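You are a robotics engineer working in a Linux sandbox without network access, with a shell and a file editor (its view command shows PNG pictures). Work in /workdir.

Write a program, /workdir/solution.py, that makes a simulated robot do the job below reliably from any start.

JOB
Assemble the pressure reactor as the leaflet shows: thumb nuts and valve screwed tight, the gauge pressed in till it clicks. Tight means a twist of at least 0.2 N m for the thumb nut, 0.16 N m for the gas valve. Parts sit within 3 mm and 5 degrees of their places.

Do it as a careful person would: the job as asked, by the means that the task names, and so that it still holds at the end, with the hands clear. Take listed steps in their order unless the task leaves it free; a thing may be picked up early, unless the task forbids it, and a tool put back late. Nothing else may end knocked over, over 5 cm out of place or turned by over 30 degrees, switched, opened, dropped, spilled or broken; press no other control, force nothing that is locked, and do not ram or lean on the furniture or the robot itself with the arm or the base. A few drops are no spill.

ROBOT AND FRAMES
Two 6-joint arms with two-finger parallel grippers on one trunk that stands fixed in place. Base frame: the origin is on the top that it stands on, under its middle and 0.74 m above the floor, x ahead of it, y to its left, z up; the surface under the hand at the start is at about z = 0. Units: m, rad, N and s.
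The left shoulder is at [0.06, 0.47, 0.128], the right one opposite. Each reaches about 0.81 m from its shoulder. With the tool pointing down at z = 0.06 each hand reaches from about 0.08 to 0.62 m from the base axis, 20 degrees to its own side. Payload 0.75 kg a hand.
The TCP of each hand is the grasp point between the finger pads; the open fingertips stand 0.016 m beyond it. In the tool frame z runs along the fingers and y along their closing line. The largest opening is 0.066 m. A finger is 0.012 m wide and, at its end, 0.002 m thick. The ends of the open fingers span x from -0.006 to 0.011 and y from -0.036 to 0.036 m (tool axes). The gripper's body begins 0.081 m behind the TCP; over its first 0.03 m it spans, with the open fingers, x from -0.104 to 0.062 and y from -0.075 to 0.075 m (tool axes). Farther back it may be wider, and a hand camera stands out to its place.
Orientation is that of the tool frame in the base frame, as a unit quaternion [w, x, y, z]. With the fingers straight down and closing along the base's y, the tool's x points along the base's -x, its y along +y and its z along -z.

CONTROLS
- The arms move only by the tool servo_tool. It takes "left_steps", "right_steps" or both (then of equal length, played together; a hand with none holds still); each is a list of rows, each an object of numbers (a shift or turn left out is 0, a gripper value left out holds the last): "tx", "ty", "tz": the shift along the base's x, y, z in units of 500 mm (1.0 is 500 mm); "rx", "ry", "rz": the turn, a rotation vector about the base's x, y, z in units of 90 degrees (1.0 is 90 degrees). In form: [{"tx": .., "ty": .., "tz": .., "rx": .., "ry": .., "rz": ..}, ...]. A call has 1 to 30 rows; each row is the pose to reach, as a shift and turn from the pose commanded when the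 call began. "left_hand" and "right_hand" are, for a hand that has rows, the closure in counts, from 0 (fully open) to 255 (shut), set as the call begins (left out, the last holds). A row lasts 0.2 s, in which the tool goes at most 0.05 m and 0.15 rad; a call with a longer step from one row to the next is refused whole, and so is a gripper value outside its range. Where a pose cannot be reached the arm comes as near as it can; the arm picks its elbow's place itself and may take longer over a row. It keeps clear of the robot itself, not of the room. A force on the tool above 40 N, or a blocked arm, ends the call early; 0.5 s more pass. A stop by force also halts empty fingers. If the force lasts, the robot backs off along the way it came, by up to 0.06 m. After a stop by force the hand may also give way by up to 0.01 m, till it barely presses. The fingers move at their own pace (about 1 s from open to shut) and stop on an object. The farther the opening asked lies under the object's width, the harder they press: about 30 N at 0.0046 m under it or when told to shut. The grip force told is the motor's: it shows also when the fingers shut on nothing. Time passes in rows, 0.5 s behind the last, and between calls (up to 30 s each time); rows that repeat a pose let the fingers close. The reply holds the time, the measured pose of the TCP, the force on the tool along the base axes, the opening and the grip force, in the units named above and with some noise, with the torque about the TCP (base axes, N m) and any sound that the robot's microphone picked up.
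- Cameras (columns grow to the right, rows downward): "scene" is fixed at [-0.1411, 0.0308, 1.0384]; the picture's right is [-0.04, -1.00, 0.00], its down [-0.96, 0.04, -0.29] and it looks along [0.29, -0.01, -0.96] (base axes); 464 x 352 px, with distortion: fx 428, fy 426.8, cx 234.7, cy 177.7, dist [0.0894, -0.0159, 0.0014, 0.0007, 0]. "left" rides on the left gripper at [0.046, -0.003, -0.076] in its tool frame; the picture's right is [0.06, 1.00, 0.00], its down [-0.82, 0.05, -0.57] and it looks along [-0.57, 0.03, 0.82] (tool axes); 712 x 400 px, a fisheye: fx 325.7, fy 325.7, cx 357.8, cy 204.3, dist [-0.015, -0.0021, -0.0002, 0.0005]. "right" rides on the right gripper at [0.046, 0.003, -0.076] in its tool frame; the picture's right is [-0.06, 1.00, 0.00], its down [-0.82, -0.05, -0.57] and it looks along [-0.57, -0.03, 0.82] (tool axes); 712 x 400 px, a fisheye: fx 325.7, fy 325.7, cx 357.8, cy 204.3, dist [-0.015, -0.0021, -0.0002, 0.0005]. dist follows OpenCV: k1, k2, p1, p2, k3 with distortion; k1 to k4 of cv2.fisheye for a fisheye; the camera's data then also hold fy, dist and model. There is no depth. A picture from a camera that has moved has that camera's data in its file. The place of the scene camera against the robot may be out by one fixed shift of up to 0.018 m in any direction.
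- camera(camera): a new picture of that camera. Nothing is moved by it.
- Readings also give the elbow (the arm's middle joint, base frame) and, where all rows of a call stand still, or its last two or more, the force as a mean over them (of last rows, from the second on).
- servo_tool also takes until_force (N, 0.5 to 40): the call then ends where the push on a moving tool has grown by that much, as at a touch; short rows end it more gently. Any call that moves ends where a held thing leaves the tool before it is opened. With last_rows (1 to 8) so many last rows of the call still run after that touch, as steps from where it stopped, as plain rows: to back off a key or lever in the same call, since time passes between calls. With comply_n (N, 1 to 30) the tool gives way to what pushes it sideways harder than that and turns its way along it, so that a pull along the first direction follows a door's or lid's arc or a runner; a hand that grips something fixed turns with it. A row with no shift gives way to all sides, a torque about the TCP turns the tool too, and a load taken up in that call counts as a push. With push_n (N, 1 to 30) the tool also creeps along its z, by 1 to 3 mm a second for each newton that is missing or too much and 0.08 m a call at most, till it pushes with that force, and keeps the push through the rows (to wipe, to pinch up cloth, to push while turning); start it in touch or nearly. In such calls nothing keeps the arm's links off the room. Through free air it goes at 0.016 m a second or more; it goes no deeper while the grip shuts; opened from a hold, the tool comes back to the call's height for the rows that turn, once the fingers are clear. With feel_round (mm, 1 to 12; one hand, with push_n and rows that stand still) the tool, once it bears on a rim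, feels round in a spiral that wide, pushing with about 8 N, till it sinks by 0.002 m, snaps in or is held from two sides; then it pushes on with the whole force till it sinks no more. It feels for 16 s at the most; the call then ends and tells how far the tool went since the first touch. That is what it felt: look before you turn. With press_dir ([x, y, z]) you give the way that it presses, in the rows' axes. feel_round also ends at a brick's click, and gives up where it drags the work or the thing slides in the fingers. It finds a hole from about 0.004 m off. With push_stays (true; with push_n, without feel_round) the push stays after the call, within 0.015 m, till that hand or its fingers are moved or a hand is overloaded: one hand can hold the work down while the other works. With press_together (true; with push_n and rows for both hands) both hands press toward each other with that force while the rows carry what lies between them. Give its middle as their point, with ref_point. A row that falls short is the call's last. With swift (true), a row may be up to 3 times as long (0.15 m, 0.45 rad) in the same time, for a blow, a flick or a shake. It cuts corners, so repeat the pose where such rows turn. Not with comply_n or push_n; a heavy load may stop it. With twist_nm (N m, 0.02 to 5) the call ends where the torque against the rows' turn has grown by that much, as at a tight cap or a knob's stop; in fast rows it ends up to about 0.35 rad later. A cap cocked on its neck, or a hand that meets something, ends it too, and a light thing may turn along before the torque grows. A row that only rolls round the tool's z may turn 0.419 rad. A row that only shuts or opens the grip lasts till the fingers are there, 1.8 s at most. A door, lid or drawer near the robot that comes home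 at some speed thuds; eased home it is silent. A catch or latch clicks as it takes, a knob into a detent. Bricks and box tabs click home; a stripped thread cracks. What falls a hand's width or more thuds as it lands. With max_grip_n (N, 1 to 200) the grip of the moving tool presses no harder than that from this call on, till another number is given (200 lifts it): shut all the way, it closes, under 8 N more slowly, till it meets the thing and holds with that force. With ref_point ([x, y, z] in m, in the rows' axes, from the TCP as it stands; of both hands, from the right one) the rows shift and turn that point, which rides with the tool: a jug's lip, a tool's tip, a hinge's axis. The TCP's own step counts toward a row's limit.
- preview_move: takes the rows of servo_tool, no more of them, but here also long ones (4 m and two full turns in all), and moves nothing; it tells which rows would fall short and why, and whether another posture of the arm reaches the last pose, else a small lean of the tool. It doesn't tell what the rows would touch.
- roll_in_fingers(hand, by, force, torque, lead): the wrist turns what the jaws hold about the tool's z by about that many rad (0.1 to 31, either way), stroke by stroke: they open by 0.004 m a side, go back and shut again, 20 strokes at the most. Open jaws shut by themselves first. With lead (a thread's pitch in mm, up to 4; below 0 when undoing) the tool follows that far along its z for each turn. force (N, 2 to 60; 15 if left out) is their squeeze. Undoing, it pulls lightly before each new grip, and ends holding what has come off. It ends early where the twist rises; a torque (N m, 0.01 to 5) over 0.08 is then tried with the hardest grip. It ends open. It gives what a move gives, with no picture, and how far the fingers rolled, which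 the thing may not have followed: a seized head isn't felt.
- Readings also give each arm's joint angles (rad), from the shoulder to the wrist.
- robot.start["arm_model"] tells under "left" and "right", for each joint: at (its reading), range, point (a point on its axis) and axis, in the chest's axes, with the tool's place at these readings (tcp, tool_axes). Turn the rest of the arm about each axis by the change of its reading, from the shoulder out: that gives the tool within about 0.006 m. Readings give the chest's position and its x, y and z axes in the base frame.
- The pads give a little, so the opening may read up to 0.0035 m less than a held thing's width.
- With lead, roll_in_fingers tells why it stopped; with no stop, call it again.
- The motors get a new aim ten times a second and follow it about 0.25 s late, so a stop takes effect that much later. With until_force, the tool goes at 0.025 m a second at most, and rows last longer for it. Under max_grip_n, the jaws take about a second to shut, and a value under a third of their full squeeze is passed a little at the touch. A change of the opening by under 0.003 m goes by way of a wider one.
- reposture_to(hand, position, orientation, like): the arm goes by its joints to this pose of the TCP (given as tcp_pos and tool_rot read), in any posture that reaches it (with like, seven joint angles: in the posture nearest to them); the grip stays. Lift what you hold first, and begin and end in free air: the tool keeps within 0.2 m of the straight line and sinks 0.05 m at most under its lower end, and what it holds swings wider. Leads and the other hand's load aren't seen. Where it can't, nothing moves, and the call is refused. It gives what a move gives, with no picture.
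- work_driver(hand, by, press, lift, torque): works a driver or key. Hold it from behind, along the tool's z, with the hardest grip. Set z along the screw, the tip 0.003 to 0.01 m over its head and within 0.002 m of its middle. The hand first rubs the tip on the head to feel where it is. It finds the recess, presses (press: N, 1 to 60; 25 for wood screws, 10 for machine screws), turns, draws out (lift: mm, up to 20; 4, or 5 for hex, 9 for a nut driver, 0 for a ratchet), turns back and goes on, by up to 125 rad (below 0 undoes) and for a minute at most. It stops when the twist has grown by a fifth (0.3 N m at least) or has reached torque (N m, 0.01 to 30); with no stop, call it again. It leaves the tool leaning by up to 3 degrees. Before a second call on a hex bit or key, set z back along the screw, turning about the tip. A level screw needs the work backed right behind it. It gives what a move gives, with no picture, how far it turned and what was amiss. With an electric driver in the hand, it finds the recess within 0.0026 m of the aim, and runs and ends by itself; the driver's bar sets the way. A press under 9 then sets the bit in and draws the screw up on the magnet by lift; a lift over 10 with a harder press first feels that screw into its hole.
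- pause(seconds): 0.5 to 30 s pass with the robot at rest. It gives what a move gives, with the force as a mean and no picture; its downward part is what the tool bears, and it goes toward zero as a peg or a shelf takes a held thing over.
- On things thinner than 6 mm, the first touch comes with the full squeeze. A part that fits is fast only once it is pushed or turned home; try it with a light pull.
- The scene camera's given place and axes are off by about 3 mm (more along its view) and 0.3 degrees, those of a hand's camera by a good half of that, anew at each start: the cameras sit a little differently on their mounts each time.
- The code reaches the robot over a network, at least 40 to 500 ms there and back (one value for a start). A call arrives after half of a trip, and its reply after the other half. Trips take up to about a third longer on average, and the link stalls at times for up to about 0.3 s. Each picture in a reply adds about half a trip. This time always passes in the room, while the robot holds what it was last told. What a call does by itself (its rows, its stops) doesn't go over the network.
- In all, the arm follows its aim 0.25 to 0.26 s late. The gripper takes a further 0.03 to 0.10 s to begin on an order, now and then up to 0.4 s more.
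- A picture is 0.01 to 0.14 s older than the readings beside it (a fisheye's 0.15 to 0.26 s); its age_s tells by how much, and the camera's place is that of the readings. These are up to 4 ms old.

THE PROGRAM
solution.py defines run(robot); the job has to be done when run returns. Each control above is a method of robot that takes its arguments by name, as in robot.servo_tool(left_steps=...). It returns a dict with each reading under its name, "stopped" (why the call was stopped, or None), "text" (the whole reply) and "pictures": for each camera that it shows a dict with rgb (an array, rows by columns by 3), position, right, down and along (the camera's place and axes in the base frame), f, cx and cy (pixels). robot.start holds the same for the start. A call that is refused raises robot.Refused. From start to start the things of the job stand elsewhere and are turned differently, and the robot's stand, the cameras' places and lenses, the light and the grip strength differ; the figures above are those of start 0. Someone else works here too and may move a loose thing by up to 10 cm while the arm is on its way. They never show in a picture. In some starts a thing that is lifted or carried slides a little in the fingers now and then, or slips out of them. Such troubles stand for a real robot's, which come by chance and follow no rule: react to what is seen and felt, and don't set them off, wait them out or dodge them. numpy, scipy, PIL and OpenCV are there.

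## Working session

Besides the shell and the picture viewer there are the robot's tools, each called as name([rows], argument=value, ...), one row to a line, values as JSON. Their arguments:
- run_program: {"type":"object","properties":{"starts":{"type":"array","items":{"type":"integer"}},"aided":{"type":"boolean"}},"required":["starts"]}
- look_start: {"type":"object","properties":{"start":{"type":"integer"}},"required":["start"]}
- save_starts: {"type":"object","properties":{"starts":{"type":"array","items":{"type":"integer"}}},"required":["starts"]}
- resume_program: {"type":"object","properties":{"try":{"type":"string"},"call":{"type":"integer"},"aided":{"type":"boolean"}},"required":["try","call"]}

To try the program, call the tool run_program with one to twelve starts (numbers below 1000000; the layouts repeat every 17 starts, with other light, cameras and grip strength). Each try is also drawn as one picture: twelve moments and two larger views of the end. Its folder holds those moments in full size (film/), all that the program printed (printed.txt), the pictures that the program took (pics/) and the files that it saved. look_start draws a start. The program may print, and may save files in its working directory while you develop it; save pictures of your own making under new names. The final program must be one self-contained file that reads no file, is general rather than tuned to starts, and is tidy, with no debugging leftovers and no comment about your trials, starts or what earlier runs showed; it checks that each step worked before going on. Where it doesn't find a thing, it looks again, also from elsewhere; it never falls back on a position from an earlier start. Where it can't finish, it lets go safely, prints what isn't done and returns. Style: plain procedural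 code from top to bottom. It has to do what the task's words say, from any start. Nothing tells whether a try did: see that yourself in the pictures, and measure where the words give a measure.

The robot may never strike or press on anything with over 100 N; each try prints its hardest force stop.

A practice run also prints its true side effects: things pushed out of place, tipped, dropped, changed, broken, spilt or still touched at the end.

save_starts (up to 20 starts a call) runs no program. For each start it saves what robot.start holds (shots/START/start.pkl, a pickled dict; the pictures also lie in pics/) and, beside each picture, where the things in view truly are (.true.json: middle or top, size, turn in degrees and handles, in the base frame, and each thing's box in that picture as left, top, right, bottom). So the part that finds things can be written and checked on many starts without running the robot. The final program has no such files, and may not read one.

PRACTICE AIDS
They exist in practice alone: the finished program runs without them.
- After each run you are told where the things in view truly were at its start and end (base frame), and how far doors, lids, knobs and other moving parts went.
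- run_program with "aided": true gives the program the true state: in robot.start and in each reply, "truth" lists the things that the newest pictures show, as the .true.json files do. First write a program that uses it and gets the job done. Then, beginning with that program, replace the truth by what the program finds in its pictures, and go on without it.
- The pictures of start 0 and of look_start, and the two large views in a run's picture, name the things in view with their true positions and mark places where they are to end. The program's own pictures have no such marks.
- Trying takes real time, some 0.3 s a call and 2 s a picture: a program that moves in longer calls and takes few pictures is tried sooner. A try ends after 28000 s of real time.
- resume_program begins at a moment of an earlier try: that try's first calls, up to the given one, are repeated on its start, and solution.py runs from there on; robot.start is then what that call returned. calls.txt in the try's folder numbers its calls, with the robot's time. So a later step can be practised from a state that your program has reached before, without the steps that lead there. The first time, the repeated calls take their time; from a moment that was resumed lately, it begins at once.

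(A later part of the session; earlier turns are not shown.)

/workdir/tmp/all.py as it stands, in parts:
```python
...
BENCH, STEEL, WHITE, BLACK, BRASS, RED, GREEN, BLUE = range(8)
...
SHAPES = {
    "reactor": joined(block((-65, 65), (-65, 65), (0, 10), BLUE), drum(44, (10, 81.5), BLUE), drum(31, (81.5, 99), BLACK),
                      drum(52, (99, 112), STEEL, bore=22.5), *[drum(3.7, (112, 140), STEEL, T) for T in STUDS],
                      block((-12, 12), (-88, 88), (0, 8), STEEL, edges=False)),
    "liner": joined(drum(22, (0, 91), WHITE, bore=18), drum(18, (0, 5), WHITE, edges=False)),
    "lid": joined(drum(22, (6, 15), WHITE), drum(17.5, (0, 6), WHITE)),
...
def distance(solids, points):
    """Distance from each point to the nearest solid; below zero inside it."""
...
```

```bash
cd /workdir && cat src/e_find.py src/f_clear.py
```

```text
# ---------------------------------------------------------------- finding things

THINGS, FURNITURE, PATTERNS = {}, {}, {}
POLE = joined(drum(46, (0, 45), BLACK, edges=False), drum(40, (45, 115), BLACK, edges=False),
              drum(22, (0, 900), BLACK, shift(0, 0, 0.09) @ turn(1, -20 * DEG), False),
              *[drum(115, (0, 22), BLACK, shift(*SHOULDER[h][:2], 0), False) for h in HANDS])


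def attitudes(tilts, headings, spins=(0,)):
    t, a, s = (np.array(values) * DEG for values in grid(tilts, headings, spins))
    return turn(2, a) @ turn(1, t) @ turn(2, s)


ROUND = range(0, 360, 24)
ANY_WAY = np.vstack([attitudes([0], range(0, 360, 15)), attitudes([55, 70, 90, 108, 125], ROUND, range(0, 360, 30))])
ATTITUDES = {
    "reactor": attitudes([0], range(-40, 50, 10)), "leaflet": attitudes([0], range(-12, 13, 4)),
    "board": attitudes([0], range(-90, 90, 5)), "head": attitudes([0], range(0, 90, 10)),
    "liner": np.vstack([attitudes([0, 180], [0]), attitudes([90], range(0, 360, 15))]),
    "lid": np.vstack([attitudes([0, 180], [0]), attitudes([25, 155], range(0, 360, 45))]),
    "gasket": np.vstack([attitudes([0], [0]), attitudes([15, 35], range(0, 360, 45))]),
    "nut": np.vstack([attitudes([0, 180], [0]), attitudes([78, 95], ROUND)]), "valve": ANY_WAY, "gauge": ANY_WAY,
}


def marks_in(view, blur):
    """For each pixel: its likeness to the materials, and the edges near it as a tensor."""
    rgb = cv2.GaussianBlur(view["rgb"].astype(np.float32), None, 0.8) * GAIN[view["hand"]]
    u, v = (cv2.Sobel(np.sqrt(rgb + 8), -1, *order) / 4 for order in ((1, 0), (0, 1)))
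    tensor = np.stack([(u * u).sum(-1), (u * v).sum(-1), (v * v).sum(-1)], -1)
    tensor /= tensor[..., :1] + tensor[..., 2:] + 0.5
    return [cv2.GaussianBlur(maps, None, blur) for maps in (likeness(rgb)[..., WHITE:], tensor * max(1, 0.7 * blur))]


def depths_in(view, solids):
    """How far the view is free of the solids and the robot, at every fourth pixel."""
    h, camera = view["hand"], view["pose"]
    pixels = np.stack(np.meshgrid(*[np.arange(0, size, 4.0) for size in LENS[h]["size"]]), -1)
    directions = rays(h, pixels).reshape(-1, 3) @ camera[:3, :3].T
    depth = cast(joined(solids, robot_in(view)), camera[:3, 3], directions)[0].reshape(pixels.shape[:2])
    return cv2.erode((depth.clip(max=0.6) * in_frame(h, pixels)).astype(np.float32), np.ones((3, 3)))


def gather(views, low, high, pitch, known):
    """Cuts a box into cells. For each: the level edges that the pictures show there, and the mean likeness to the materials."""
    x, y, z = (np.arange(a, b, pitch) for a, b in zip(low, high))
    sums = np.zeros((len(z), len(x) * len(y), 9), np.float32)
    layer = np.transpose(grid(x, y, [0.0])).astype(np.float32)
    for view in views:
        h, camera = view["hand"], view["pose"].astype(np.float32)
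        (materials, edges), free = marks_in(view, 0.35 * pitch * LENS[h]["f"] / max(camera[2, 3], 0.15)), depths_in(view, known)
        for height, total in zip(z, sums):
            points = layer + np.float32(height * Z)
            pixels = project(h, camera, points)
            seen = np.flatnonzero(norm(points - camera[:3, 3]) < sample(free, pixels / 4))
            (a, b), (c, d) = (rate.reshape(-1, 2)[seen].T for rate in np.gradient(pixels.reshape(len(x), len(y), 2), axis=(0, 1)))
            uu, uv, vv = sample(edges, pixels[seen]).T
            xx, yy = uu * a * a + 2 * uv * a * b + vv * b * b, uu * c * c + 2 * uv * c * d + vv * d * d
            xy, strength = uu * a * c + uv * (a * d + b * c) + vv * b * d, (uu + vv) / (xx + yy + 1e-9)
            total[seen] += np.c_[(yy - xx) * strength, -2 * xy * strength, sample(materials, pixels[seen]), np.ones_like(uu)]
    cells = (sums[..., :8] / (sums[..., 8:] + 0.7)).reshape(len(z), len(x), len(y), 8)
    return dict(low=np.array(low), pitch=pitch, cells=cells, views=views)


def lowest(shape):
    """The height of a shape's lowest point."""
    up, half = np.abs(shape["pose"][:, 2, :3]), shape["half"]
    down = np.where(shape["round"], norm(up[:, :2]) * half[:, 0] + up[:, 2] * half[:, 2], (up * half).sum(1))
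    return (shape["pose"][:, 2, 3] - down).min()


def inner_points(kind):
    """Points spread through the solids of a kind of thing."""
    random = np.random.default_rng(0)
    spread = [(solid, apply(solid["pose"][0], random.uniform(-0.95, 0.95, (200, 3)) * solid["half"][0])) for solid in SHAPES[kind][:, None]]
    return np.vstack([points[distance(solid, points) < 0][:24] for solid, points in spread])


def patterns(kind):
    """For each attitude of a resting thing: its pose, and the points, channels and weights that tell it in the cells."""
    if kind not in PATTERNS:
        shape, inner, PATTERNS[kind] = SHAPES[kind], inner_points(kind), []
        above, aslant = 2 * Z, apply(turn(2, np.arange(3) * 120 * DEG), np.array([[1.0, 0, 1.7]]))[:, 0]
        for T in ATTITUDES[kind]:
            T = shift(*-(T @ shape["pose"][0])[:2, 3], -lowest(placed(shape, T))) @ T
            solids = placed(shape, T)
            edge, tangents = outline(solids, above, norm(shape["half"][0]) / 12)
            level = (tangents[:, 0] + 1j * tangents[:, 1]) ** 2
            shown = (cast(solids, above, unit(edge - above))[0] > norm(edge - above) - 2 * MM) & (np.abs(level) > 0.6)
            edge, level = edge[shown], level[shown] / shown.sum()
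            thirds = [apply(T, inner[k::3]) for k in range(3)]
            colours = np.hstack([solids["colour"][cast(solids, eye, unit(part - eye))[1]] for eye, part in zip(aslant, thirds)])
            telling = np.where(colours == STEEL, 0.2, 1)
            PATTERNS[kind].append((T, np.vstack([edge, edge, *thirds]), np.r_[np.repeat([0, 1], len(edge)), np.maximum(colours, WHITE)],
                                   np.r_[level.real, level.imag, 0.6 * telling / telling.sum()]))
    return PATTERNS[kind]


def guesses(kind, field, supports):
    """Poses on the supports at which a kind of thing may rest, with their scores, best first."""
    cells, pitch = field["cells"], field["pitch"]
    cue = cells[..., max(SHAPES[kind]["colour"][0], WHITE)].max(0)
    cue = cv2.blur(cue, (15, 15)) * 3 if kind in ("gasket", "gauge") else cv2.blur(cue, (2, 2))
    spots = np.argwhere(cue > 0.25)
    spots = spots[np.argsort(-cue[tuple(spots.T)])[:400000 // len(ATTITUDES[kind])]]
    found, starts = [], (spots @ cells.strides[1:3])[:, None] // 4
    for T, points, channels, weights in patterns(kind) if len(spots) else []:
        for support in supports:
            steps = np.round((points + Z * (support - field["low"][2])) / pitch).astype(int)[:, [2, 0, 1]]
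            use = (steps[:, 0] >= 0) & (steps[:, 0] < len(cells))
            scores = cells.take(starts + (steps @ cells.strides[:3] // 4 + channels)[use], mode="clip") @ weights[use]
            for _ in range(6):
                best = scores.argmax()
                found.append((scores[best], np.r_[field["low"][:2] + spots[best] * pitch, support], T))
                scores[np.abs(spots - spots[best]).max(1) * pitch < 0.02] = -1
    return ((score, shift(spot) @ T) for score, spot, T in sorted(found, key=lambda guess: -guess[0]))


def nearest_views(thing, views, count):
    """The pictures that show a thing best."""
    points, others = apply(thing["pose"], inner_points(thing["kind"])[::3]), [t for t in THINGS.values() if t is not thing]
    shown = [sight(view, points, joined(solids_of(others), robot_in(view)))[1].mean() / norm(view["pose"][:3, 3] - points[0])
             for view in views]
    return [views[k] for k in np.argsort(shown)[::-1][:count] if shown[k] > 0]


def resting_doubt(T, shifts=5 * MM):
    """A thing that stands on its foot or its head can't lean."""
    lean = 0.015 if abs(T[2, 2]) > 0.995 else 0.15
    return [lean, lean, 0.2, shifts, shifts, 0.6 * shifts]


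def find(kind, field, supports, tries=6):
    """The thing of this kind that best fits the pictures and isn't where a known thing is; None if none does."""
    known, rivals, points = joined(POLE, solids_of(THINGS.values())), [], inner_points(kind)
    for score, T in guesses(kind, field, supports):
        if len(rivals) == tries or score < max([0.25] + [0.7 * rival["score"] for rival in rivals]):
            break
        new = all(norm(apply(T, points) - apply(rival["pose"], points)).mean() > 0.4 * norm(points.std(0)) for rival in rivals)
        if new and (distance(known, apply(T, points)) < -MM).mean() < 0.15:
            rivals.append(dict(body(kind, T, resting_doubt(T, 1.3 * field["pitch"])), score=score))
    for thing in rivals:
        blurs = [6, 4, 3, 2, 1.5, 1.5] if kind in ("reactor", "leaflet") else [3, 2.5, 2, 1.5, 1.2, 1.2]
        fit([thing], nearest_views(thing, field["views"], 6), blurs, THINGS.values())
    STATE["rivals"] = rivals
    rivals = [thing for thing in rivals if thing["match"] > 0.4]
    most = max([thing["shown"] for thing in rivals], default=1)
    return max(rivals, key=lambda thing: (thing["match"] - 0.35) * (thing["shown"] / most) ** 0.5 + 0.7 * thing["score"], default=None)


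# ---------------------------------------------------------------- keeping clear

JOINTS, OPENING = {}, {}
HELD = {h: None for h in HANDS}


def tool(h):
    """Where the tool truly is."""
    return forward(h, bent(h, JOINTS[h]))


def reading(h, T):
    """The joint readings at which the tool truly has the poses T; NaN where the arm can't work."""
    true = q = solve_arm(h, T)
    for _ in range(3):
        q = q + true - bent(h, q)
    usable = ((q > LOW + 0.05) & (q < HIGH - 0.05)).all(-1) & (q[..., 2] > UPPER_BEND + 13 * DEG) & (q[..., 4] > 0.25)
    return np.where(usable[..., None], q, np.nan)


def hand_balls(opening):
    """Spheres (x, y, z and radius, in the tool's frame) that cover the hand, with a margin round its body."""
    z, side, across = grid([15, 11, 6, 0, -8, -18, -30, -45, -60], [-1, 1], [0, 0.5, 1])
    root = np.minimum((16 - z) / 66, 1)
    radius = 1 + 12 * root
    x = (1 - across) * (-6 - 20 * root + radius) + across * (6 + 26 * root - radius)
    fingers = np.c_[x, side * (opening / MM / 2 + radius), z, radius]
    rail = np.transpose(grid([-13, 11], [-56, -28, 0, 28, 56], [-94], [30]))
    mount = np.transpose(grid([-93, -55], [-12, 12], [-116, -162], [40]))
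    rest = [[46, 0, -98, 32], [52, 0, -125, 36], [0, 0, -140, 48], [0, 0, -200, 52]]
    return np.vstack([fingers, rail, mount, rest]) * MM


def load_balls(kind, grasp):
    """Spheres that cover a held thing; grasp is its pose in the tool's frame."""
    balls = []
    for solid in SHAPES[kind]:
        radius = min(solid["half"].min(), 0.012)
        spans = [np.linspace(radius - half, half - radius, int(np.ceil(half / max(radius, 0.007)))) for half in solid["half"]]
        centres = np.transpose(grid(*spans))
        if solid["round"]:
            centres[:, :2] *= np.minimum(1, (solid["half"][0] - radius) / (norm(centres[:, :2]) + 1e-9))[:, None]
        balls.append(np.c_[apply(grasp @ solid["pose"], centres), np.full(len(centres), radius)])
    return np.vstack(balls)


def carried(h):
    """Spheres over the hand as it is, with what it holds."""
    balls = hand_balls(OPENING[h])
    return balls if HELD[h] is None else np.vstack([balls, load_balls(HELD[h]["kind"], HELD[h]["grasp"])])


def surroundings(h=None, without=()):
    """The solids in the room; for a hand also the other arm, but not its own load."""
    things = [thing for thing in THINGS.values() if not any(thing is skipped for skipped in (*without, HELD.get(h)))]
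    shapes = [POLE, solids_of(things), *FURNITURE.values()]
    if h:
        other = OTHER[h]
        shapes += [placed(hand_shape(OPENING[other]), tool(other)), arm_shape(other, bent(other, JOINTS[other]))]
    return joined(*shapes)


def room(h, q, balls, solids):
    """For each posture, the least gap between the arm and the solids or the bench, up to 3 cm."""
    waist, elbow, wrist, T = links(h, bent(h, np.nan_to_num(q)))
    arm = [elbow + share * (end - elbow) for end, shares in ((wrist, (0, 0.2, 0.4, 0.6, 0.8)), (waist, (0.25, 0.5))) for share in shares]
    centres = np.concatenate([apply(T, balls[:, :3]), np.stack(arm, 1)[..., :3, 3]], 1)
    radii = np.tile(np.r_[balls[:, 3], np.full(len(arm), 0.05)], (len(q), 1))
    gaps = centres[..., 2] - radii
    for solid in solids[:, None]:
        near = norm(centres - solid["pose"][0, :3, 3]) < norm(solid["half"][0]) + radii + 0.03
        if near.any():
            gaps[near] = np.minimum(gaps[near], distance(solid, centres[near]) - radii[near])
    return np.where(np.isnan(q).any(1), -1, np.minimum(gaps.min(1), 0.03))


def between(h, stops):
    """Postures along straight joint moves through the stops, spaced as rows may be."""
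    path = [stops[0]]
    for start, end in zip(stops, stops[1:]):
        T = forward(h, np.linspace(start, end, 9))
        steps = difference(T[1:], T[:-1])
        rows = int(8 * max(norm(steps[:, :3]).max() / 0.115, norm(steps[:, 3:]).max() / 0.032) + 0.999)
        path.append(np.linspace(start, end, rows + 1)[1:])
    return np.vstack(path)


def routes(h, start, goal):
    """Ways from one posture to another: direct, over the top, and by random detours."""
    up = np.array([0, -1, 0, 0, 0, 0])
    for first, last in sorted(zip(*grid(*[(0, 0.12, 0.3, 0.55)] * 2)), key=sum):
        yield [start, start + first * up, goal + last * up, goal]
    random = np.random.default_rng(0)
    for _ in range(60):
        detour = (start + goal) / 2 + 0.3 * up + random.normal(size=6) * [0.3, 0.3, 0.3, 0.4, 0.3, 1.0]
        detour = np.clip(detour, np.maximum(LOW + 0.1, [-9, -9, 0.5, -9, 0.3, -9]), HIGH - 0.1)
        first, last = random.choice([0, 0.1, 0.25], 2)
        yield [start, start + first * up, detour, goal + last * up, goal]


def route(h, goal):
    """A path to a posture that keeps 25 mm clear, less only near its ends; None if there is none."""
    start, balls, solids = JOINTS[h], carried(h), surroundings(h)
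    at_ends = room(h, np.array([start, goal]), balls, solids)
    ends = forward(h, np.array([start, goal]))[:, :3, 3]
    for stops in routes(h, start, goal):
        path = between(h, stops)
        fine = np.vstack([path, (path[1:] + path[:-1]) / 2])
        away = norm(forward(h, fine)[:, None, :3, 3] - ends)
        if (room(h, fine, balls, solids) > np.minimum((at_ends + 0.15 * away).min(1) - 2 * MM, 0.025)).all():
            return path
    return None
```

```bash
cd /workdir && cat src/g_motion.py src/h_look.py tmp/dbg.py tmp/b.py tmp/t2.py dev.py mk.sh
```

```text
# ---------------------------------------------------------------- moving the arms

STATE, COMMAND, BIAS = {}, {}, {}
IN_STEP = set()
ROW_NAMES, ROW_UNITS = ("rx", "ry", "rz", "tx", "ty", "tz"), np.repeat([np.pi / 2, 0.5], 3)


class Setback(Exception):
    """A step didn't work: the robot looks at how things stand and tries again."""


def joints_for(h, q, T):
    """Joint readings, refined by a finer reading of the tool's pose."""
    F, weights = forward(h, q), np.repeat([1 / 0.0006, 1 / 0.0001], 3)
    A = np.vstack([jacobian(h, q, F[:3, 3]) * weights[:, None], np.eye(6) / 0.001])
    return q + np.linalg.lstsq(A, np.r_[difference(T, F) * weights, np.zeros(6)], rcond=None)[0]


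def take_readings(reply):
    STATE["reply"] = reply
    for h in HANDS:
        T = pose(Rotation.from_quat(np.roll(reply[h + "_tool_rot"], -1)).as_matrix(), reply[h + "_tcp_pos"])
        JOINTS[h], OPENING[h] = joints_for(h, np.delete(reply[h + "_joint angles"], 2), T), reply[h + "_opening"]
        if HELD[h]:
            HELD[h]["pose"] = tool(h) @ HELD[h]["grasp"]


def call(control, **arguments):
    try:
        reply = getattr(STATE["robot"], control)(**arguments)
    except STATE["robot"].Refused as refusal:
        IN_STEP.clear()
        raise Setback(f"{control} was refused: {refusal}")
    take_readings(reply)
    return reply


def friction(h, q):
    """How far each joint lags behind its aim while it moves."""
    return (np.array([0.18, 0.3, 0.42, 0.2, 0.22, 0.18]) + np.abs(weight_torque(h, q)) * [0, 0.125, 0, 0, 0, 0]) * DEG


def droop(h, q):
    return weight_torque(h, q) * [0, 0.23, 0.1, 0, 0, 0] * DEG


def get_in_step(h):
    """Commands the posture that the arm has, so that the pose that rows start from is known exactly."""
    q = JOINTS[h] - droop(h, JOINTS[h])
    T = forward(h, q)
    call("reposture_to", hand=h, position=T[:3, 3].tolist(), like=np.insert(q, 2, 0).tolist(),
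         orientation=np.roll(Rotation.from_matrix(T[:3, :3]).as_quat(), 1).tolist())
    COMMAND[h], BIAS[h] = q, np.zeros(6)
    IN_STEP.add(h)


def send(h, aims, **options):
    """Plays joint aims as rows. Tells whether they all ran."""
    rows = difference(forward(h, np.array(aims)), forward(h, COMMAND[h])) / ROW_UNITS
    reply = call("servo_tool", **{h + "_steps": [dict(zip(ROW_NAMES, row)) for row in rows.tolist()]}, **options)
    cut_short = bool(reply["stopped"]) or "out of reach" in reply["text"]
    COMMAND[h] = JOINTS[h] if cut_short else aims[-1]
    if cut_short:
        IN_STEP.discard(h)
    if HELD[h] and "left the tool" in str(reply["stopped"]):
        raise Setback(f"the {HELD[h]['kind']} slipped out")
    return not cut_short


def drive(h, path, touching=False, **options):
    """Leads the joints along a path of readings, aiming past it by the lag that friction and weight cause."""
    start = last = JOINTS[h]
    lead = np.clip(COMMAND[h] - start + droop(h, start) - BIAS[h], -friction(h, start), friction(h, start))
    aims = []
    for q in path:
        lead = np.where(np.abs(q - last) > 0.04 * DEG, np.sign(q - last) * friction(h, q), lead)
        aims.append(q + lead - droop(h, q) + BIAS[h])
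        last = q
    if not all(send(h, aims[k:k + 30], **options) for k in range(0, len(aims), 30)):
        return False
    if not touching:
        q, limit = JOINTS[h], friction(h, JOINTS[h])
        lag = COMMAND[h] - q + droop(h, q) - BIAS[h]
        went = (q - start) * np.sign(lead) > 0.15 * DEG
        BIAS[h] = 0.85 * BIAS[h] + np.where(went, 0.45 * (lag - lead), 0.5 * (lag - 0.9 * np.clip(lag, -limit, limit)))
        if np.abs(BIAS[h]).max() > 2.5 * DEG:
            IN_STEP.discard(h)
            return False
    return True


def travel(h, goal, **options):
    """Takes the arm through free air to a posture."""
    for _ in range(2):
        if h not in IN_STEP:
            get_in_step(h)
        path = None if np.isnan(goal).any() else route(h, goal)
        if path is None:
            raise Setback(f"the {h} arm has no free way")
        if drive(h, [path[:2].mean(0), *path[1:], goal], **options):
            return
    raise Setback(f"the {h} arm was held up on its way")


def along(h, T, step):
    """Postures along the straight line from the tool's pose to another."""
    start, way = tool(h), difference(T, tool(h))
    rows = int(max(norm(way[3:]) / step, norm(way[:3]) / 0.08)) + 1
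    path = reading(h, np.array([nudged(start, way * (k + 1) / rows, start[:3, 3]) for k in range(rows)]))
    if np.isnan(path).any():
        raise Setback(f"the {h} arm is at the end of its reach")
    return path


def glide(h, T, step=0.01, **options):
    return drive(h, along(h, T, step), **options)


def settle(h, T, across=0.7 * MM, height=1.5 * MM, tries=4):
    """Brings the tool to a pose near by, with corrections till it is within the bounds."""
    for _ in range(tries):
        if not glide(h, T):
            raise Setback(f"the {h} hand met something")
        miss = difference(tool(h), T)
        if norm(miss[3:5]) < across and abs(miss[5]) < height:
            return True
    return False


def jaws(h, opening):
    """The option that sets the fingers to an opening."""
    return {h + "_hand": int(np.clip((0.066 - opening) / 0.000262, 0, 255))}


def set_fingers(h, opening):
    send(h, [COMMAND[h]], **jaws(h, opening))


def poised(position, heading, slope=66 * DEG):
    """Tool poses whose camera looks along a heading and down by a slope; at 66 degrees the fingers point down."""
    return pose(p=position) @ turn(2, heading) @ turn(1, slope - 66 * DEG) @ DOWN


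def park(h):
    """Takes a hand up and aside, out of the other's way."""
    side = -SIGN[h]
    if norm(tool(h)[:3, 3] - [0.17, side * 0.31, 0.27]) > 0.02:
        travel(h, reading(h, poised([0.17, side * 0.31, 0.27], -side * 30 * DEG)))


# ---------------------------------------------------------------- taking pictures

# Where the left hand stands for the survey (x, y, z), and its camera's heading and slope; the right one mirrors it.
SURVEY = [(0.20, 0.21, 0.21, 100, 100), (0.16, 0.10, 0.24, 65, 50), (0.29, 0.33, 0.25, 45, 100), (0.30, 0.07, 0.23, 5, 80),
          (0.14, 0.15, 0.24, -30, 50), (0.16, 0.35, 0.22, -25, 55), (0.32, 0.36, 0.24, -70, 60), (0.27, 0.35, 0.22, -105, 50),
          (0.36, 0.26, 0.24, -150, 60), (0.34, 0.09, 0.23, -185, 95)]


def place_of(picture):
    """The camera's pose as the robot reads it."""
    u, _, v = np.linalg.svd(np.c_[picture["right"], picture["down"], picture["along"]])
    return pose(u @ v, picture["position"])


def align(view):
    """Sets a view's joints and pose from the camera's place at the moment of the picture."""
    h = view["hand"]
    view["q"][h] = joints_for(h, view["q"][h], view["read"] @ inverse(MOUNT[h]))
    view["pose"] = camera_pose(h, view["q"][h])
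    return view


def photograph(h):
    picture = STATE["robot"].camera(camera=h)["pictures"][h]
    LENS[h] = dict({key: picture[key] for key in ("f", "fy", "cx", "cy", "dist")}, size=picture["rgb"].shape[1::-1])
    view = dict(hand=h, rgb=np.ascontiguousarray(picture["rgb"]), read=place_of(picture), q=dict(JOINTS), opening=dict(OPENING))
    return align(view) if h in MOUNT else view


def sweep(h):
    """Pictures of one hand's side of the bench."""
    side, views = -SIGN[h], []
    park(OTHER[h])
    for x, y, z, heading, slope in SURVEY:
        try:
            travel(h, reading(h, poised([x, side * y, z], side * heading * DEG, slope * DEG)), **jaws(h, 4 * MM))
        except Setback:
            continue
        views.append(photograph(h))
    return views


def survey():
    """Looks over the whole bench with both hands, and learns the arms' errors and the light from the pictures."""
    FURNITURE["unseen"] = block((120, 700), (-700, 700), (0, 160), BLACK, edges=False)
    views = []
    for h in HANDS:
        own = sweep(h)
        mounts = np.array([inverse(forward(h, view["q"][h])) @ view["read"] for view in own])
        MOUNT[h] = pose(Rotation.from_matrix(mounts[:, :3, :3]).mean().as_matrix(), mounts[:, :3, 3].mean(0))
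        views += map(align, own)
    del FURNITURE["unseen"]
    return views
# ---- development hooks (not part of the final program)
import pickle,time,traceback
np.set_printoptions(linewidth=220,suppress=True,precision=2)
FL=open('log.txt','w',buffering=1); PK=open('views.pkl','wb'); DBG=dict(n=0,v=0,truth=None)
def say(*a): print('%d t%.0f c%.0f'%(DBG['n'],STATE.get('reply',{}).get('time',0),time.process_time()),*a,file=FL)
def mm(v): return (np.asarray(v)*1e3).round(1)
def sound(r): return [l[:200] for l in r['text'].split('\n') if not l.startswith(('left_','right_','chest','time','left joints','right joints','stops so far'))]
class Proxy:
    def __init__(s,r): s.r=r; s.Refused=r.Refused; s.start=r.start
    def __getattr__(s,k):
        def f(**kw):
            r=getattr(s.r,k)(**kw); DBG['n']+=1; DBG['truth']=r.get('truth')
            if k not in('camera',) and sound(r): say('TEXT',k,sound(r))
            return r
        return f
_photograph=photograph
def photograph(h):
    v=_photograph(h); v['truth']=DBG['truth']; v['n']=DBG['v']; v['call']=DBG['n']; DBG['v']+=1
    pickle.dump(dict(view=v,LENS=LENS,MOUNT=MOUNT,ERRORS=ERRORS,GAIN=GAIN,THINGS=THINGS,HELD=HELD,LOAD=LOAD),PK); PK.flush(); return v
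def run(robot):
    STATE['robot']=Proxy(robot); take_readings(robot.start)
    _t=travel
    def tr(h,g,**k):
        try: _t(h,g,**k)
        except Setback as e: say('SETBACK',e,g); raise
        say('travel',h,mm(difference(forward(h,JOINTS[h]),forward(h,g))[3:]),BIAS[h]/DEG)
    globals()['travel']=tr
    V=survey(); park('right'); pickle.dump((V,LENS,MOUNT),open('scan.pkl','wb')); say('done',len(V))
import sys; sys.path.insert(0,'/workdir')
from dev import *
ims=[]
for s in map(int,sys.argv[1:]):
    V=cal(s); t0=time.process_time(); TL=truthlist(V); o=[]
    F=gather(V,(.1,-.6,0),(.7,.4,.125),.008,POLE); t1=time.process_time()
    for k in('reactor','leaflet'):
        THINGS[k]=t=find(k,F,[0],8); o.append('%s %s %.2f'%(k[:3],(t['pose'][:2,3]*1e3).round(),t['match']))
    off=np.r_[THINGS['reactor']['pose'][:2,3]-REACT[s%17],0]
    t2=time.process_time(); F=gather(V,(-.06,-.48,0),(.6,.54,.106),.004,joined(POLE,solids_of(THINGS.values()))); t3=time.process_time()
    for i,(k,sup) in enumerate([('board',[0])]*2+[('head',[.02]),('gasket',[.026]),('liner',[0]),('lid',[0]),('gauge',[0,.012]),('valve',[0,.012])]+[('nut',[0,.012])]*4):
        t=find(k,F,sup); tr=[u for u in TL if NAME[u['name']]==k]
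        if t is None: o.append('NO '+k); continue
        THINGS[k+str(i)]=t; c=centre(t)-off; u=min(tr,key=lambda u:norm(u['centre']-c)); e=norm(u['centre']-c)*1e3; dt=tilt(t['pose'])/DEG-u['tilt']
        if k=='gasket': THINGS['stand']=body('stand',t['pose']) if 'stand' in SHAPES else t
        o.append('%s%s %d/%d %.2f %.2f'%('**' if e>8 or abs(dt)>8 else '',k[:3],e,dt,t['match'],t['score']))
        if e>8 or abs(dt)>8:
            print('   rivals',k,u,[(round(float(r['match']),2),round(float(r['score']),2),round(tilt(r['pose'])/DEG),round(norm(centre(r)-off-u['centre'])*1e3)) for r in STATE['rivals']])
            ims+=[crop(v,centre(t),.06,solids_of([t]),300) for v in nearest_views(t,V,6)]
    print(s,' | '.join(o),'cpu %.0f %.0f %.0f %.0f'%(t1-t0,t2-t1,t3-t2,time.process_time()-t3),flush=True)
if ims: mont.mont(ims,'/workdir/tmp/m%s.png'%sys.argv[1],6,1)
# dev loader: all src files in one namespace + log conversion
import glob,pickle,time,sys,json,mont
exec(compile(''.join(open(f).read() for f in sorted(glob.glob('/workdir/src/*.py'))),'/workdir/tmp/all.py','exec'))
open('/workdir/tmp/all.py','w').write(''.join(open(f).read() for f in sorted(glob.glob('/workdir/src/*.py'))))
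np.set_printoptions(linewidth=200,suppress=True,precision=2)
def readq_(r,h):
    q=np.delete(np.array(r[h+'_joint angles']),2); w,x,y,z=r[h+'_tool_rot']
    T=pose(Rotation.from_quat([x,y,z,w]).as_matrix(),r[h+'_tcp_pos'])
    W=np.r_[[1/.0006]*3,[1/.0001]*3]; F=forward(h,q); J=jacobian(h,q,F[:3,3])
    return q+np.linalg.lstsq(np.vstack([J*W[:,None],np.eye(6)/.0003]),np.r_[difference(T,F)*W,np.zeros(6)],rcond=None)[0]
def given(p):
    u,_,v=np.linalg.svd(np.c_[p['right'],p['down'],p['along']]); return pose(u@v,p['position'])
def oldviews(run):
    V=[]; r=pickle.load(open('/workdir/shots/%d/start.pkl'%int(run.split('start')[1]),'rb'))
    for h in HANDS: MOUNT[h]=inverse(forward(h,readq_(r,h)))@given(r['pictures'][h])
    for e in pickle.load(open('/workdir/runs/%s/log.pkl'%run,'rb')):
        h=e['h']; p=e['pic']; q={s:readq_(e['r'],s) for s in HANDS}
        LENS[h]=dict({k:p[k] for k in('f','fy','cx','cy','dist')},size=p['rgb'].shape[1::-1])
        MOUNT.setdefault(h,inverse(forward(h,q[h]))@given(p))
        F=forward(h,q[h]); W=np.r_[[1/.0002]*3,[1/.00006]*3]; q[h]=q[h]+np.linalg.lstsq(np.vstack([jacobian(h,q[h],F[:3,3])*W[:,None],np.eye(6)/.003]),np.r_[difference(given(p)@inverse(MOUNT[h]),F)*W,np.zeros(6)],rcond=None)[0]
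        V.append(dict(hand=h,rgb=p['rgb'],q=q,opening={s:e['r'][s+'_opening'] for s in HANDS},pose=camera_pose(h,q[h]),truth=e.get('truth'),tag=e.get('tag'),given=given(p)))
    return V
def reset():
    MOUNT.clear()
    for h in HANDS: ERRORS[h]=np.zeros(15)
def crop(v,c,rad,S=None,size=400,others=None,cam=None):
    cam=v['pose'] if cam is None else cam; h=v['hand']; c=np.array(c); u=project(h,cam,c); r=rad/norm(c-cam[:3,3])*325; z=size/(2*r)
    M=np.array([[-z,0,size/2+z*u[0]],[0,-z,size/2+z*u[1]]]); im=cv2.warpAffine(np.ascontiguousarray(v['rgb'][:,:,::-1]),M,(size,size),flags=cv2.INTER_CUBIC)
    if S is not None and len(S):
        P,_=outline(S,cam[:3,3],.008); d=P-cam[:3,3]; A=S if others is None else joined(S,others); ok=cast(A,cam[:3,3],unit(d))[0]>norm(d)-.0005
        for x,y in project(h,cam,P[ok])*-z+M[:,2]:
            if 0<=x<size-1 and 0<=y<size-1: im[int(y):int(y)+2,int(x):int(x)+2]=(255,0,255)
    return im
def show(ims,cols): mont.mont(ims,'/workdir/tmp/m.png',cols,1)
NAME={'white liner':'liner','liner lid':'lid','red gasket':'gasket','reactor head':'head','thumb nut':'nut','gas valve':'valve','pressure gauge':'gauge','parts board':'board'}
REACT={0:(.235,-.06),6:(.235,-.06),14:(.235,-.06),1:(.285,-.01),5:(.285,-.01),8:(.285,-.01),9:(.285,-.01),2:(.285,.09),4:(.285,.09),3:(.335,-.06),13:(.335,-.06),7:(.285,-.06),10:(.285,-.06),11:(.235,.04),12:(.235,-.01),16:(.235,-.01),15:(.335,-.01)}
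CENTRE=dict(liner=[0,0,.0455],lid=[0,0,.0075],gasket=[0,0,.003],head=[0,0,.021],nut=[0,0,.0155],valve=[.008,0,.03],gauge=[0,0,.0375],board=[0,0,.012],reactor=[0,0,0])
def centre(t): return apply(t['pose'],np.array([CENTRE[t['kind']]]))[0]
def truthlist(V):
    seen={}
    for v in V:
        for t in v['truth'] or []:
            if t['name'] in NAME: seen[(t['name'],tuple(np.round(t['centre'],2)))]=t
    o=[]
    for t in seen.values():
        if all(t['name']!=u['name'] or norm(np.array(t['centre'])-u['centre'])>.01 for u in o): o.append(t)
    return o
def truththings(V,s):
    o=[body('reactor',shift(*REACT[s%17],0))]; o[0]['true']=np.r_[REACT[s%17],0]
    for t in truthlist(V):
        k=NAME[t['name']]
        if t['tilt']>5: continue
        R=turn(2,(t['yaw']+dict(board=90,gauge=-90).get(k,0))*DEG); c=np.array(t['centre'])
        if k=='board': c[2]=.012
        o.append(body(k,shift(c)@R@shift(-np.array(CENTRE[k])))); o[-1]['true']=c
    return o
def scan(s):
    f=sorted(glob.glob('/workdir/runs/*_start%d/scan.pkl'%s))[-1]; V,L,M=pickle.load(open(f,'rb')); LENS.update(L); MOUNT.update(M)
    for h in HANDS: ERRORS[h]=np.zeros(15); GAIN[h]=np.ones(3); HELD[h]=None; LOAD[h]=0
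    THINGS.clear(); FURNITURE.clear(); JOINTS.update(V[-1]['q']); OPENING.update(V[-1]['opening'])
    for v in V: align(v)
    return V
import os
SCANS=list(range(102,120))+[122]
def cal(s):
    V=scan(s); f='/workdir/tmp/c_%d.pkl'%s
    if os.path.exists(f):
        E,G=pickle.load(open(f,'rb')); ERRORS.update(E); GAIN.update(G)
        for v in V: align(v)
    else:
        calibrate(V); balance(V); pickle.dump((ERRORS,GAIN),open(f,'wb'))
    return V
cat src/*.py tmp/dbg.py tmp/b.py > solution.py
```

View /workdir/start0/pics/000_scene.png

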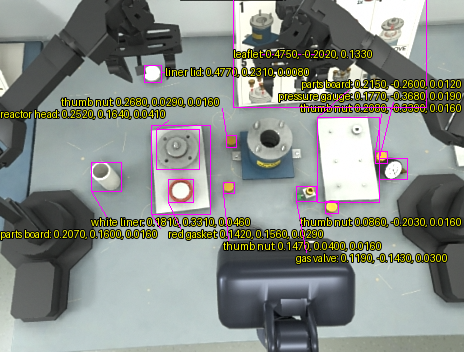

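```bash
cd /workdir && cat tmp/h.py | head -150; cat mont.py; ls runs | tail -25; ls runs/030* 2>/dev/null | head -30
```

```text
# experiment harness on the new geometry
import pickle
np.set_printoptions(linewidth=200,suppress=True)
FL=open('log.txt','w',buffering=1); LOG=[]; ST=dict(n=0); Q={}; WIND={h:np.zeros(6) for h in HANDS}
FR=np.array([.17,.9,.4,.18,.22,.17])*DEG
OFF=dict(left=np.array([.15,.21,-2.99,-1.04,-.11,-2.29])*DEG,right=np.array([.03,.5,-.51,-.32,.44,3.09])*DEG)
SAG=dict(left=np.array([0,.05,.98,0,0,0])*DEG,right=np.array([0,-.02,-.04,0,0,0])*DEG)
def say(*a): print(ST['n'],*a,file=FL)
def mm(v): return (np.asarray(v)*1e3).round(1)
def readq(r,h):
    q=np.delete(np.array(r[h+'_joint angles']),2); w,x,y,z=r[h+'_tool_rot']
    T=pose(Rotation.from_quat([x,y,z,w]).as_matrix(),r[h+'_tcp_pos'])
    W=np.r_[[1/.0006]*3,[1/.0001]*3]; F=forward(h,q); J=jacobian(h,q,F[:3,3])
    return q+np.linalg.lstsq(np.vstack([J*W[:,None],np.eye(6)/.0003]),np.r_[difference(T,F)*W,np.zeros(6)],rcond=None)[0]
def take(r):
    if 'left_tcp_pos' in r:
        ST['r']=r
        for h in HANDS: Q[h]=readq(r,h)
def call(name,**kw):
    r=getattr(ST['robot'],name)(**kw); ST['n']+=1; take(r); return r
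def begin(robot,n=0): ST['robot']=robot; ST['n']=n; take(robot.start); CMD.update(Q)
def bent(h,q): return q+OFF[h]+SAG[h]*weight_torque(h,q)
def true(h): return forward(h,bent(h,Q[h]))
def reading(h,T):
    t=solve_arm(h,T); assert np.isfinite(t).all(),(h,T); q=t
    for _ in range(3): q=q+t-bent(h,q)
    return q
def sound(r): return [l[:260] for l in r['text'].split('\n') if not l.startswith(('left_','right_','chest','time','left joints','right joints'))]
CMD={}; BIAS={h:np.zeros(6) for h in HANDS}; MOV=open('mov.pkl','wb')
def friction(h,q): return (np.array([.18,.3,.42,.2,.22,.18])+abs(weight_torque(h,q))*[0,.125,0,0,0,0])*DEG
def droop(h,q): return weight_torque(h,q)*[0,.23,.1,0,0,0]*DEG
def sync(h,q=None):
    q=Q[h]-droop(h,Q[h]) if q is None else q; T=forward(h,q); x,y,z,w=Rotation.from_matrix(T[:3,:3]).as_quat()
    call('reposture_to',hand=h,position=list(map(float,T[:3,3])),orientation=[float(v) for v in (w,x,y,z)],like=list(map(float,np.insert(q,2,0)))); CMD[h]=q; BIAS[h]=np.zeros(6)
def drive(h,path,hold=0,relax=False,**kw):
    path=list(path); path+=[path[-1]]*hold; last=q0=Q[h]; FR=friction(h,q0); w=np.clip(CMD[h]-Q[h]+droop(h,q0)-BIAS[h],-FR,FR)
    while path:
        part,path=path[:24],path[24:]; T0=forward(h,CMD[h]); rows=[]
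        for q in part:
            FR=friction(h,q); w=np.where(abs(q-last)>.04*DEG,np.sign(q-last)*FR,w*(not relax)); last=q; CMD[h]=q+w-droop(h,q)+BIAS[h]
            rows.append(dict(zip(['rx','ry','rz','tx','ty','tz'],map(float,difference(forward(h,CMD[h]),T0)/np.r_[[np.pi/2]*3,[.5]*3]))))
        r=call('servo_tool',**{h+'_steps':rows},**kw)
        if sound(r): say('TEXT',sound(r))
        if r['stopped']: CMD[h]=Q[h]; return r
    if not ST.get('contact') and not relax:
        lag=CMD[h]-Q[h]+droop(h,Q[h])-BIAS[h]; went=(Q[h]-q0)*np.sign(w)
        BIAS[h]=BIAS[h]*.85+np.where(went>.15*DEG,(lag-w)*.45,.5*(lag-np.clip(lag,-FR,FR)*.9))
        if abs(BIAS[h]).max()>2.5*DEG: say('BIAS',BIAS[h]/DEG); BIAS[h]=BIAS[h]*0
    return r
def jpath(h,q1,step=.03):
    n=1
    while True:
        P=Q[h]+np.linspace(0,1,n+1)[:,None]*(q1-Q[h]); T=forward(h,P); d=difference(T[1:],T[:-1])
        if norm(d[:,3:]).max()<step and norm(d[:,:3]).max()<.1: return P[1:]
        n+=1
def goto(h,T,n=0,tol=.6,ztol=1.5,step=.03,quiet=False,**kw):
    q=reading(h,T); r=drive(h,jpath(h,q,step),**kw)
    for i in range(n+1):
        e=difference(true(h),T)
        if i==n or (norm(e[3:5])<tol*MM and abs(e[5])<ztol*MM and norm(e[:3])<.6*DEG): break
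        r=drive(h,[q])
    if not quiet: say('goto',h,mm(T[:3,3]),i,mm(e[3:]),(e[:3]/DEG).round(1),r[h+'_contact_force'],r[h+'_opening'],r['time'])
    return r
def line(h,d,step=.01,T=None,**kw):
    T=true(h) if T is None else T; d=np.array(d,float); n=int(np.ceil(norm(d)/step))
    r=drive(h,[reading(h,shift(d*(k+1)/n)@T) for k in range(n)],**kw); e=difference(true(h),shift(d)@T)
    say('line',mm(d),mm(true(h)[:3,3]),mm(e[3:]),(e[:3]/DEG).round(1),r[h+'_contact_force'],r[h+'_opening'],r['time'],sound(r) or ''); return r
def grip(h,c,**kw):
    r=call('servo_tool',**{h+'_steps':[{}],h+'_hand':c},**kw); say('grip',h,c,r[h+'_opening'],r[h+'_grip_force'],mm(true(h)[:3,3]),r[h+'_contact_force'],r['time'],sound(r) or ''); return r
def counts(w): return int(np.clip((.066-w)/.000262,0,255))
def snap(h,tag=''):
    c=call('camera',camera=h)
    LOG.append(dict(h=h,tag=tag,pic=c['pictures'][h],r={k:v for k,v in ST['r'].items() if k not in('pictures','text')},truth=c.get('truth')))
    pickle.dump(LOG,open('log.pkl','wb')); return c.get('truth')
def look(h,target,dist,az,el,tag=''):
    R=turn(2,az*DEG)@turn(1,(el-66)*DEG)@DOWN; v=(R@turn(1,-24*DEG))[:3,2]
    goto(h,shift(np.array(target)-dist*v-R[:3,:3]@[.046,0,-.076])@R,hold=2); return snap(h,tag)
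def at(x,y,z,az=0): return shift(x,y,z)@turn(2,az*DEG)@DOWN
C=np.array([.285,.09,0])
def see(name,near=None,h='right'):
    T=[t for t in snap(h,name) if t['name']==name]
    if not T: say('   unseen',name); return None
    t=min(T,key=lambda t:norm(np.array(t['centre'])-(true('left')[:3,3] if near is None else near))); say('   truth',name,t['centre'],t['yaw'],t['tilt'],t['foot_top_z'],'rel',mm(np.array(t['centre'])-true('left')[:3,3])); ST['t']=t; return np.array(t['centre'])
def special(h,tag,rows=1,**kw):
    a=true(h); t=ST['r']['time']; r=call('servo_tool',**{h+'_steps':[{}]*rows},**kw); e=difference(true(h),a); CMD[h]=Q[h]
    say(tag,mm(e[3:]),(e[:3]/DEG).round(1),mm(true(h)[:3,3]),r[h+'_contact_force'],round(r['time']-t,1),sound(r)); return r
def feel(h,push=10,mmr=4,**kw): return special(h,'feel',push_n=push,feel_round=mmr,**kw)
def probe(h,T,off,depth=.009):
    """T: tool pose at first touch. Comes down from above with a sideways offset."""
    T=shift(off[0],off[1],0)@T
    goto(h,shift(0,0,.009)@T,quiet=True); goto(h,shift(0,0,.003)@T,n=3,ztol=2,quiet=True); a=true(h)[:3,3]
    ST['contact']=1; r=drive(h,[reading(h,shift(0,0,z)@T) for z in np.linspace(.002,-depth,6)]); ST['contact']=0
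    b=true(h)[:3,3]; o=T[:3,3]-[off[0],off[1],0]
    say('probe',mm(off),'hover',mm(a-o),'end',mm(b-o),r[h+'_contact_force'],sound(r) or ''); return b[2]-o[2]<-.6*depth
def up(h,T):
    ST['contact']=1; drive(h,[reading(h,shift(0,0,z)@pose(true(h)[:3,:3],[*true(h)[:2,3],T[2,3]])) for z in np.linspace(true(h)[2,3]-T[2,3]+.001,.008,3)]); ST['contact']=0
def aim(h,name,xy,zc,az=0):
    """tool pose that puts the held thing's centre at xy, zc"""
    c=see(name); T=true(h); T=at(*(T[:3,3]+[xy[0]-c[0],xy[1]-c[1],zc-c[2]]),az); return T

def insert(h,T,depth,tries=8,rad=.7):
    rng=np.random.default_rng(1)
    for i in range(tries):
        if probe(h,T,rng.normal(size=2)*rad*MM*(i>0),depth): return True
        up(h,T)
    raise Exception('no entry')
def pick(h,name,x,y,z,az,w=None,**kw):
    goto(h,at(x,y,z+.1,az)); goto(h,at(x,y,z+.04,az),n=2,**({h+'_hand':counts(w)} if w else {})); snap(h,name); goto(h,at(x,y,z+.012,az),n=1,step=.01); goto(h,at(x,y,z,az),n=4,ztol=.8,step=.01)
    assert abs(true(h)[2,3]-z)<.003; assert grip(h,255,**kw)[h+'_opening']>.005; line(h,[0,0,.03]); snap(h,name+' held')
def lower(h,d,f=6,step=.003):
    ST['contact']=1; r=line(h,[0,0,-d],step=step,until_force=f); ST['contact']=0; return r
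def roll(h,**kw):
    a=true(h); t=ST['r']['time']; r=call('roll_in_fingers',hand=h,**kw); e=difference(true(h),a); CMD[h]=Q[h]
    say('roll',kw,mm(e[3:]),(e[:3]/DEG).round(1),mm(true(h)[:3,3]),r[h+'_contact_force'],r[h+'_wrist_torque'],r[h+'_opening'],round(r['time']-t,1),sound(r)); return r
def spin(h,ang,step=.38,dz=0,**kw):
    n=int(np.ceil(abs(ang)/step)); a=true(h); t=ST['r']['time']; q=Q[h]; q1=solve_arm(h,shift(0,0,dz)@forward(h,q)); q1[5]=q[5]+SIGN[h]*ang
    T0=forward(h,CMD[h]); c=q-droop(h,q)+BIAS[h]; rows=[]
    for k in range(-1,n):
        CMD[h]=c+(q1-q)*(k+1)/n; rows.append(dict(zip(['rx','ry','rz','tx','ty','tz'],map(float,difference(forward(h,CMD[h]),T0)/np.r_[[np.pi/2]*3,[.5]*3]))))
    r=call('servo_tool',**{h+'_steps':rows},**kw); e=difference(true(h),a)
    if r['stopped']: CMD[h]=Q[h]
    say('spin',ang,mm(e[3:]),((Q[h]-q)/DEG).round(1),mm(true(h)[:3,3]),r[h+'_contact_force'],r[h+'_wrist_torque'],r[h+'_opening'],round(r['time']-t,1),sound(r) or ''); return r
import sys,cv2,numpy as np
def mont(files,out,cols=2,scale=1.0,rot=False,crop=None):
    ims=[]
    for f in files:
        im=cv2.imread(f) if isinstance(f,str) else f
        if crop: im=im[crop[1]:crop[3],crop[0]:crop[2]]
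        if rot: im=im[::-1,::-1]
        im=cv2.resize(im,None,fx=scale,fy=scale,interpolation=cv2.INTER_CUBIC if scale>1 else cv2.INTER_AREA)
        if isinstance(f,str): cv2.putText(im,f.split('/')[-1][:-4],(4,14),0,0.45,(0,0,255),1)
        ims.append(im)
    h=max(i.shape[0] for i in ims); w=max(i.shape[1] for i in ims)
    ims=[cv2.copyMakeBorder(i,0,h-i.shape[0],0,w-i.shape[1],0) for i in ims]
    while len(ims)%cols: ims.append(ims[0]*0)
    cv2.imwrite(out,np.vstack([np.hstack(ims[i:i+cols]) for i in range(0,len(ims),cols)]))
if __name__=='__main__':
    import argparse
    a=argparse.ArgumentParser(); a.add_argument('f',nargs='+'); a.add_argument('-c',type=int,default=2); a.add_argument('-s',type=float,default=1); a.add_argument('-r',action='store_true'); a.add_argument('-o',default='/workdir/tmp/m.png'); a.add_argument('-k',type=int,nargs=4)
    a=a.parse_args(); mont(a.f,a.o,a.c,a.s,a.r,a.k)
024_start4
024_start9
025_start4
026_start4
027_start4
028_start4
029_start102
029_start103
029_start104
029_start105
029_start106
029_start107
029_start108
029_start109
029_start110
030_start111
030_start112
030_start113
030_start114
030_start115
030_start116
030_start117
030_start118
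030_start119
030_start122
runs/030_start111:
calls.txt
film
film.png
log.txt
pics
printed.txt
scan.pkl
solution.py
views.pkl

runs/030_start112:
calls.txt
film
film.png
log.txt
pics
printed.txt
scan.pkl
solution.py
views.pkl

runs/030_start113:
calls.txt
film
film.png
log.txt
pics
printed.txt
scan.pkl
```

```bash
cd /workdir && python3 - <<'E'
import re
s=open('src/e_find.py').read()
old=s[s.index("    cue = cells[..., max(SHAPES"):s.index("    spots = np.argwhere")]
new='''    cue = cv2.blur(cells[..., max(SHAPES[kind]["colour"][0], WHITE)].max(0), (2, 2))
    if kind in ("gasket", "gauge"):
        cue = 4 * cv2.blur(cue * field["open"], (13, 13))
    if kind == "gauge":
        cue *= cv2.dilate(cells[..., BRASS].max(0) * field["open"], np.ones((25, 25))) > 0.3
'''
s=s.replace(old,new)
s=s.replace('''    return dict(low=np.array(low), pitch=pitch, cells=cells, views=views)''','''    open_bench = np.min([distance(known, layer + height * Z) for height in (0.03, 0.1)], 0) > 0.025
    return dict(low=np.array(low), pitch=pitch, cells=cells, views=views, open=open_bench.reshape(len(x), len(y)))''')
open('src/e_find.py','w').write(s)
E
export OMP_NUM_THREADS=1; (python3 tmp/t2.py 112 118 119 111 115 > tmp/o1.txt 2>&1 &  python3 tmp/t2.py 113 114 116 117 122 > tmp/o2.txt 2>&1; wait); cat tmp/o1.txt tmp/o2.txt
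```

```text
   rivals liner {'name': 'white liner', 'centre': [0.371, 0.047, 0.046], 'size': [0.044, 0.044, 0.091], 'yaw': -99.0, 'tilt': 0, 'foot_top_z': [0.0, 0.091]} [(0.71, 1.05, 1, 2), (0.77, 0.99, 180, 2)]
112 rea [283. -62.] 0.62 | lea [ 436. -142.] 0.90 | boa 5/0 0.86 1.02 | boa 3/1 0.62 1.02 | hea 3/0 0.61 0.53 | gas 3/2 0.68 1.00 | **lin 1/179 0.77 0.99 | lid 6/0 0.70 1.04 | gau 4/1 0.73 0.57 | val 1/0 0.67 0.57 | nut 2/0 0.85 0.97 | nut 4/0 0.80 1.01 | nut 2/1 0.69 0.96 | nut 1/1 0.66 0.84 cpu 6 3 10 40
118 rea [233.  -9.] 0.62 | lea [386. -89.] 0.97 | boa 2/0 0.61 1.14 | boa 4/0 0.60 1.01 | hea 1/0 0.70 0.43 | gas 1/1 0.82 1.03 | lin 2/0 0.79 1.06 | lid 2/1 0.67 1.02 | gau 1/-2 0.74 0.81 | val 2/0 0.70 0.53 | nut 2/0 0.87 1.06 | nut 1/0 0.85 1.01 | nut 1/0 0.82 0.88 | nut 1/0 0.67 0.90 cpu 6 2 10 26
119 rea [233. -55.] 0.66 | lea [ 375. -195.] 0.75 | boa 1/0 0.75 1.18 | boa 5/0 0.76 1.07 | hea 4/0 0.65 0.46 | gas 4/2 0.78 1.08 | lin 4/0 0.78 1.15 | lid 3/0 0.76 1.11 | NO gauge | val 2/0 0.71 0.57 | nut 1/0 0.82 1.01 | nut 3/1 0.78 0.94 | nut 1/0 0.64 0.88 | nut 4/1 0.71 0.84 cpu 5 4 10 29
111 rea [292.  -8.] 0.63 | lea [445. -82.] 0.79 | boa 4/0 0.85 0.97 | boa 1/0 0.72 1.07 | hea 0/0 0.70 0.56 | gas 0/1 0.81 1.04 | lin 0/0 0.86 1.03 | lid 2/0 0.69 1.09 | gau 1/1 0.81 0.62 | val 1/0 0.65 0.48 | nut 0/0 0.88 1.02 | nut 1/0 0.86 0.87 | nut 2/0 0.87 0.82 | nut 1/-1 0.73 0.79 cpu 6 4 10 27
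115 rea [338. -55.] 0.66 | lea [ 496. -184.] 0.65 | boa 4/0 0.73 1.08 | boa 2/0 0.69 0.99 | hea 2/0 0.70 0.44 | gas 2/1 0.81 1.02 | lin 2/0 0.86 1.02 | lid 4/1 0.83 1.09 | gau 1/1 0.83 0.57 | val 4/0 0.76 0.57 | nut 0/0 0.77 1.02 | nut 0/0 0.80 0.94 | nut 2/0 0.80 0.92 | nut 1/0 0.84 0.88 cpu 4 3 9 27
113 rea [235.  39.] 0.68 | lea [377. -40.] 0.74 | boa 2/0 0.73 1.01 | boa 4/0 0.76 0.93 | hea 1/0 0.75 0.53 | gas 1/0 0.82 1.14 | lin 1/0 0.82 1.06 | lid 1/0 0.75 0.98 | gau 1/0 0.73 0.50 | val 2/0 0.70 0.56 | nut 2/0 0.83 1.09 | nut 1/0 0.83 0.79 | nut 1/0 0.71 0.68 | nut 2/0 0.72 0.66 cpu 6 2 10 41
114 rea [239. -11.] 0.63 | lea [390. -92.] 0.84 | boa 4/0 0.71 1.17 | boa 3/1 0.61 1.02 | hea 2/0 0.64 0.44 | gas 3/0 0.73 1.06 | lin 1/0 0.73 1.13 | lid 2/0 0.64 1.12 | gau 1/1 0.68 0.66 | val 3/0 0.68 0.47 | nut 1/0 0.84 1.10 | nut 4/0 0.78 1.06 | nut 3/0 0.79 1.03 | nut 1/0 0.72 1.01 cpu 6 2 10 29
116 rea [236. -60.] 0.70 | lea [ 387. -136.] 0.79 | boa 7/0 0.79 1.08 | boa 4/0 0.77 1.03 | hea 3/0 0.63 0.41 | gas 3/1 0.63 1.04 | lin 4/0 0.75 1.13 | lid 4/0 0.74 1.04 | gau 6/1 0.66 0.44 | val 4/1 0.70 0.49 | nut 2/0 0.88 1.02 | nut 3/0 0.85 0.96 | nut 5/0 0.89 0.93 | nut 3/0 0.73 0.79 cpu 6 2 11 26
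117 rea [328. -10.] 0.66 | lea [ 452. -149.] 0.91 | boa 3/0 0.69 1.05 | boa 3/0 0.66 1.04 | hea 3/0 0.68 0.43 | gas 2/2 0.78 1.08 | lin 3/1 0.82 0.94 | lid 3/0 0.76 1.12 | gau 3/-1 0.63 0.71 | val 5/0 0.68 0.54 | nut 2/0 0.81 1.00 | nut 4/0 0.78 0.99 | nut 3/1 0.72 0.86 | nut 4/-1 0.76 0.65 cpu 6 4 10 28
122 rea [332. -63.] 0.73 | lea [ 484. -144.] 0.85 | boa 2/0 0.76 1.08 | boa 5/0 0.70 1.04 | hea 2/0 0.68 0.53 | gas 3/1 0.80 1.10 | lin 4/0 0.81 1.15 | lid 4/0 0.75 1.03 | gau 1/0 0.82 0.61 | val 2/0 0.59 0.48 | nut 2/1 0.86 0.97 | nut 3/1 0.81 0.93 | nut 1/0 0.83 0.95 | nut 2/2 0.78 0.93 cpu 5 3 10 28
```

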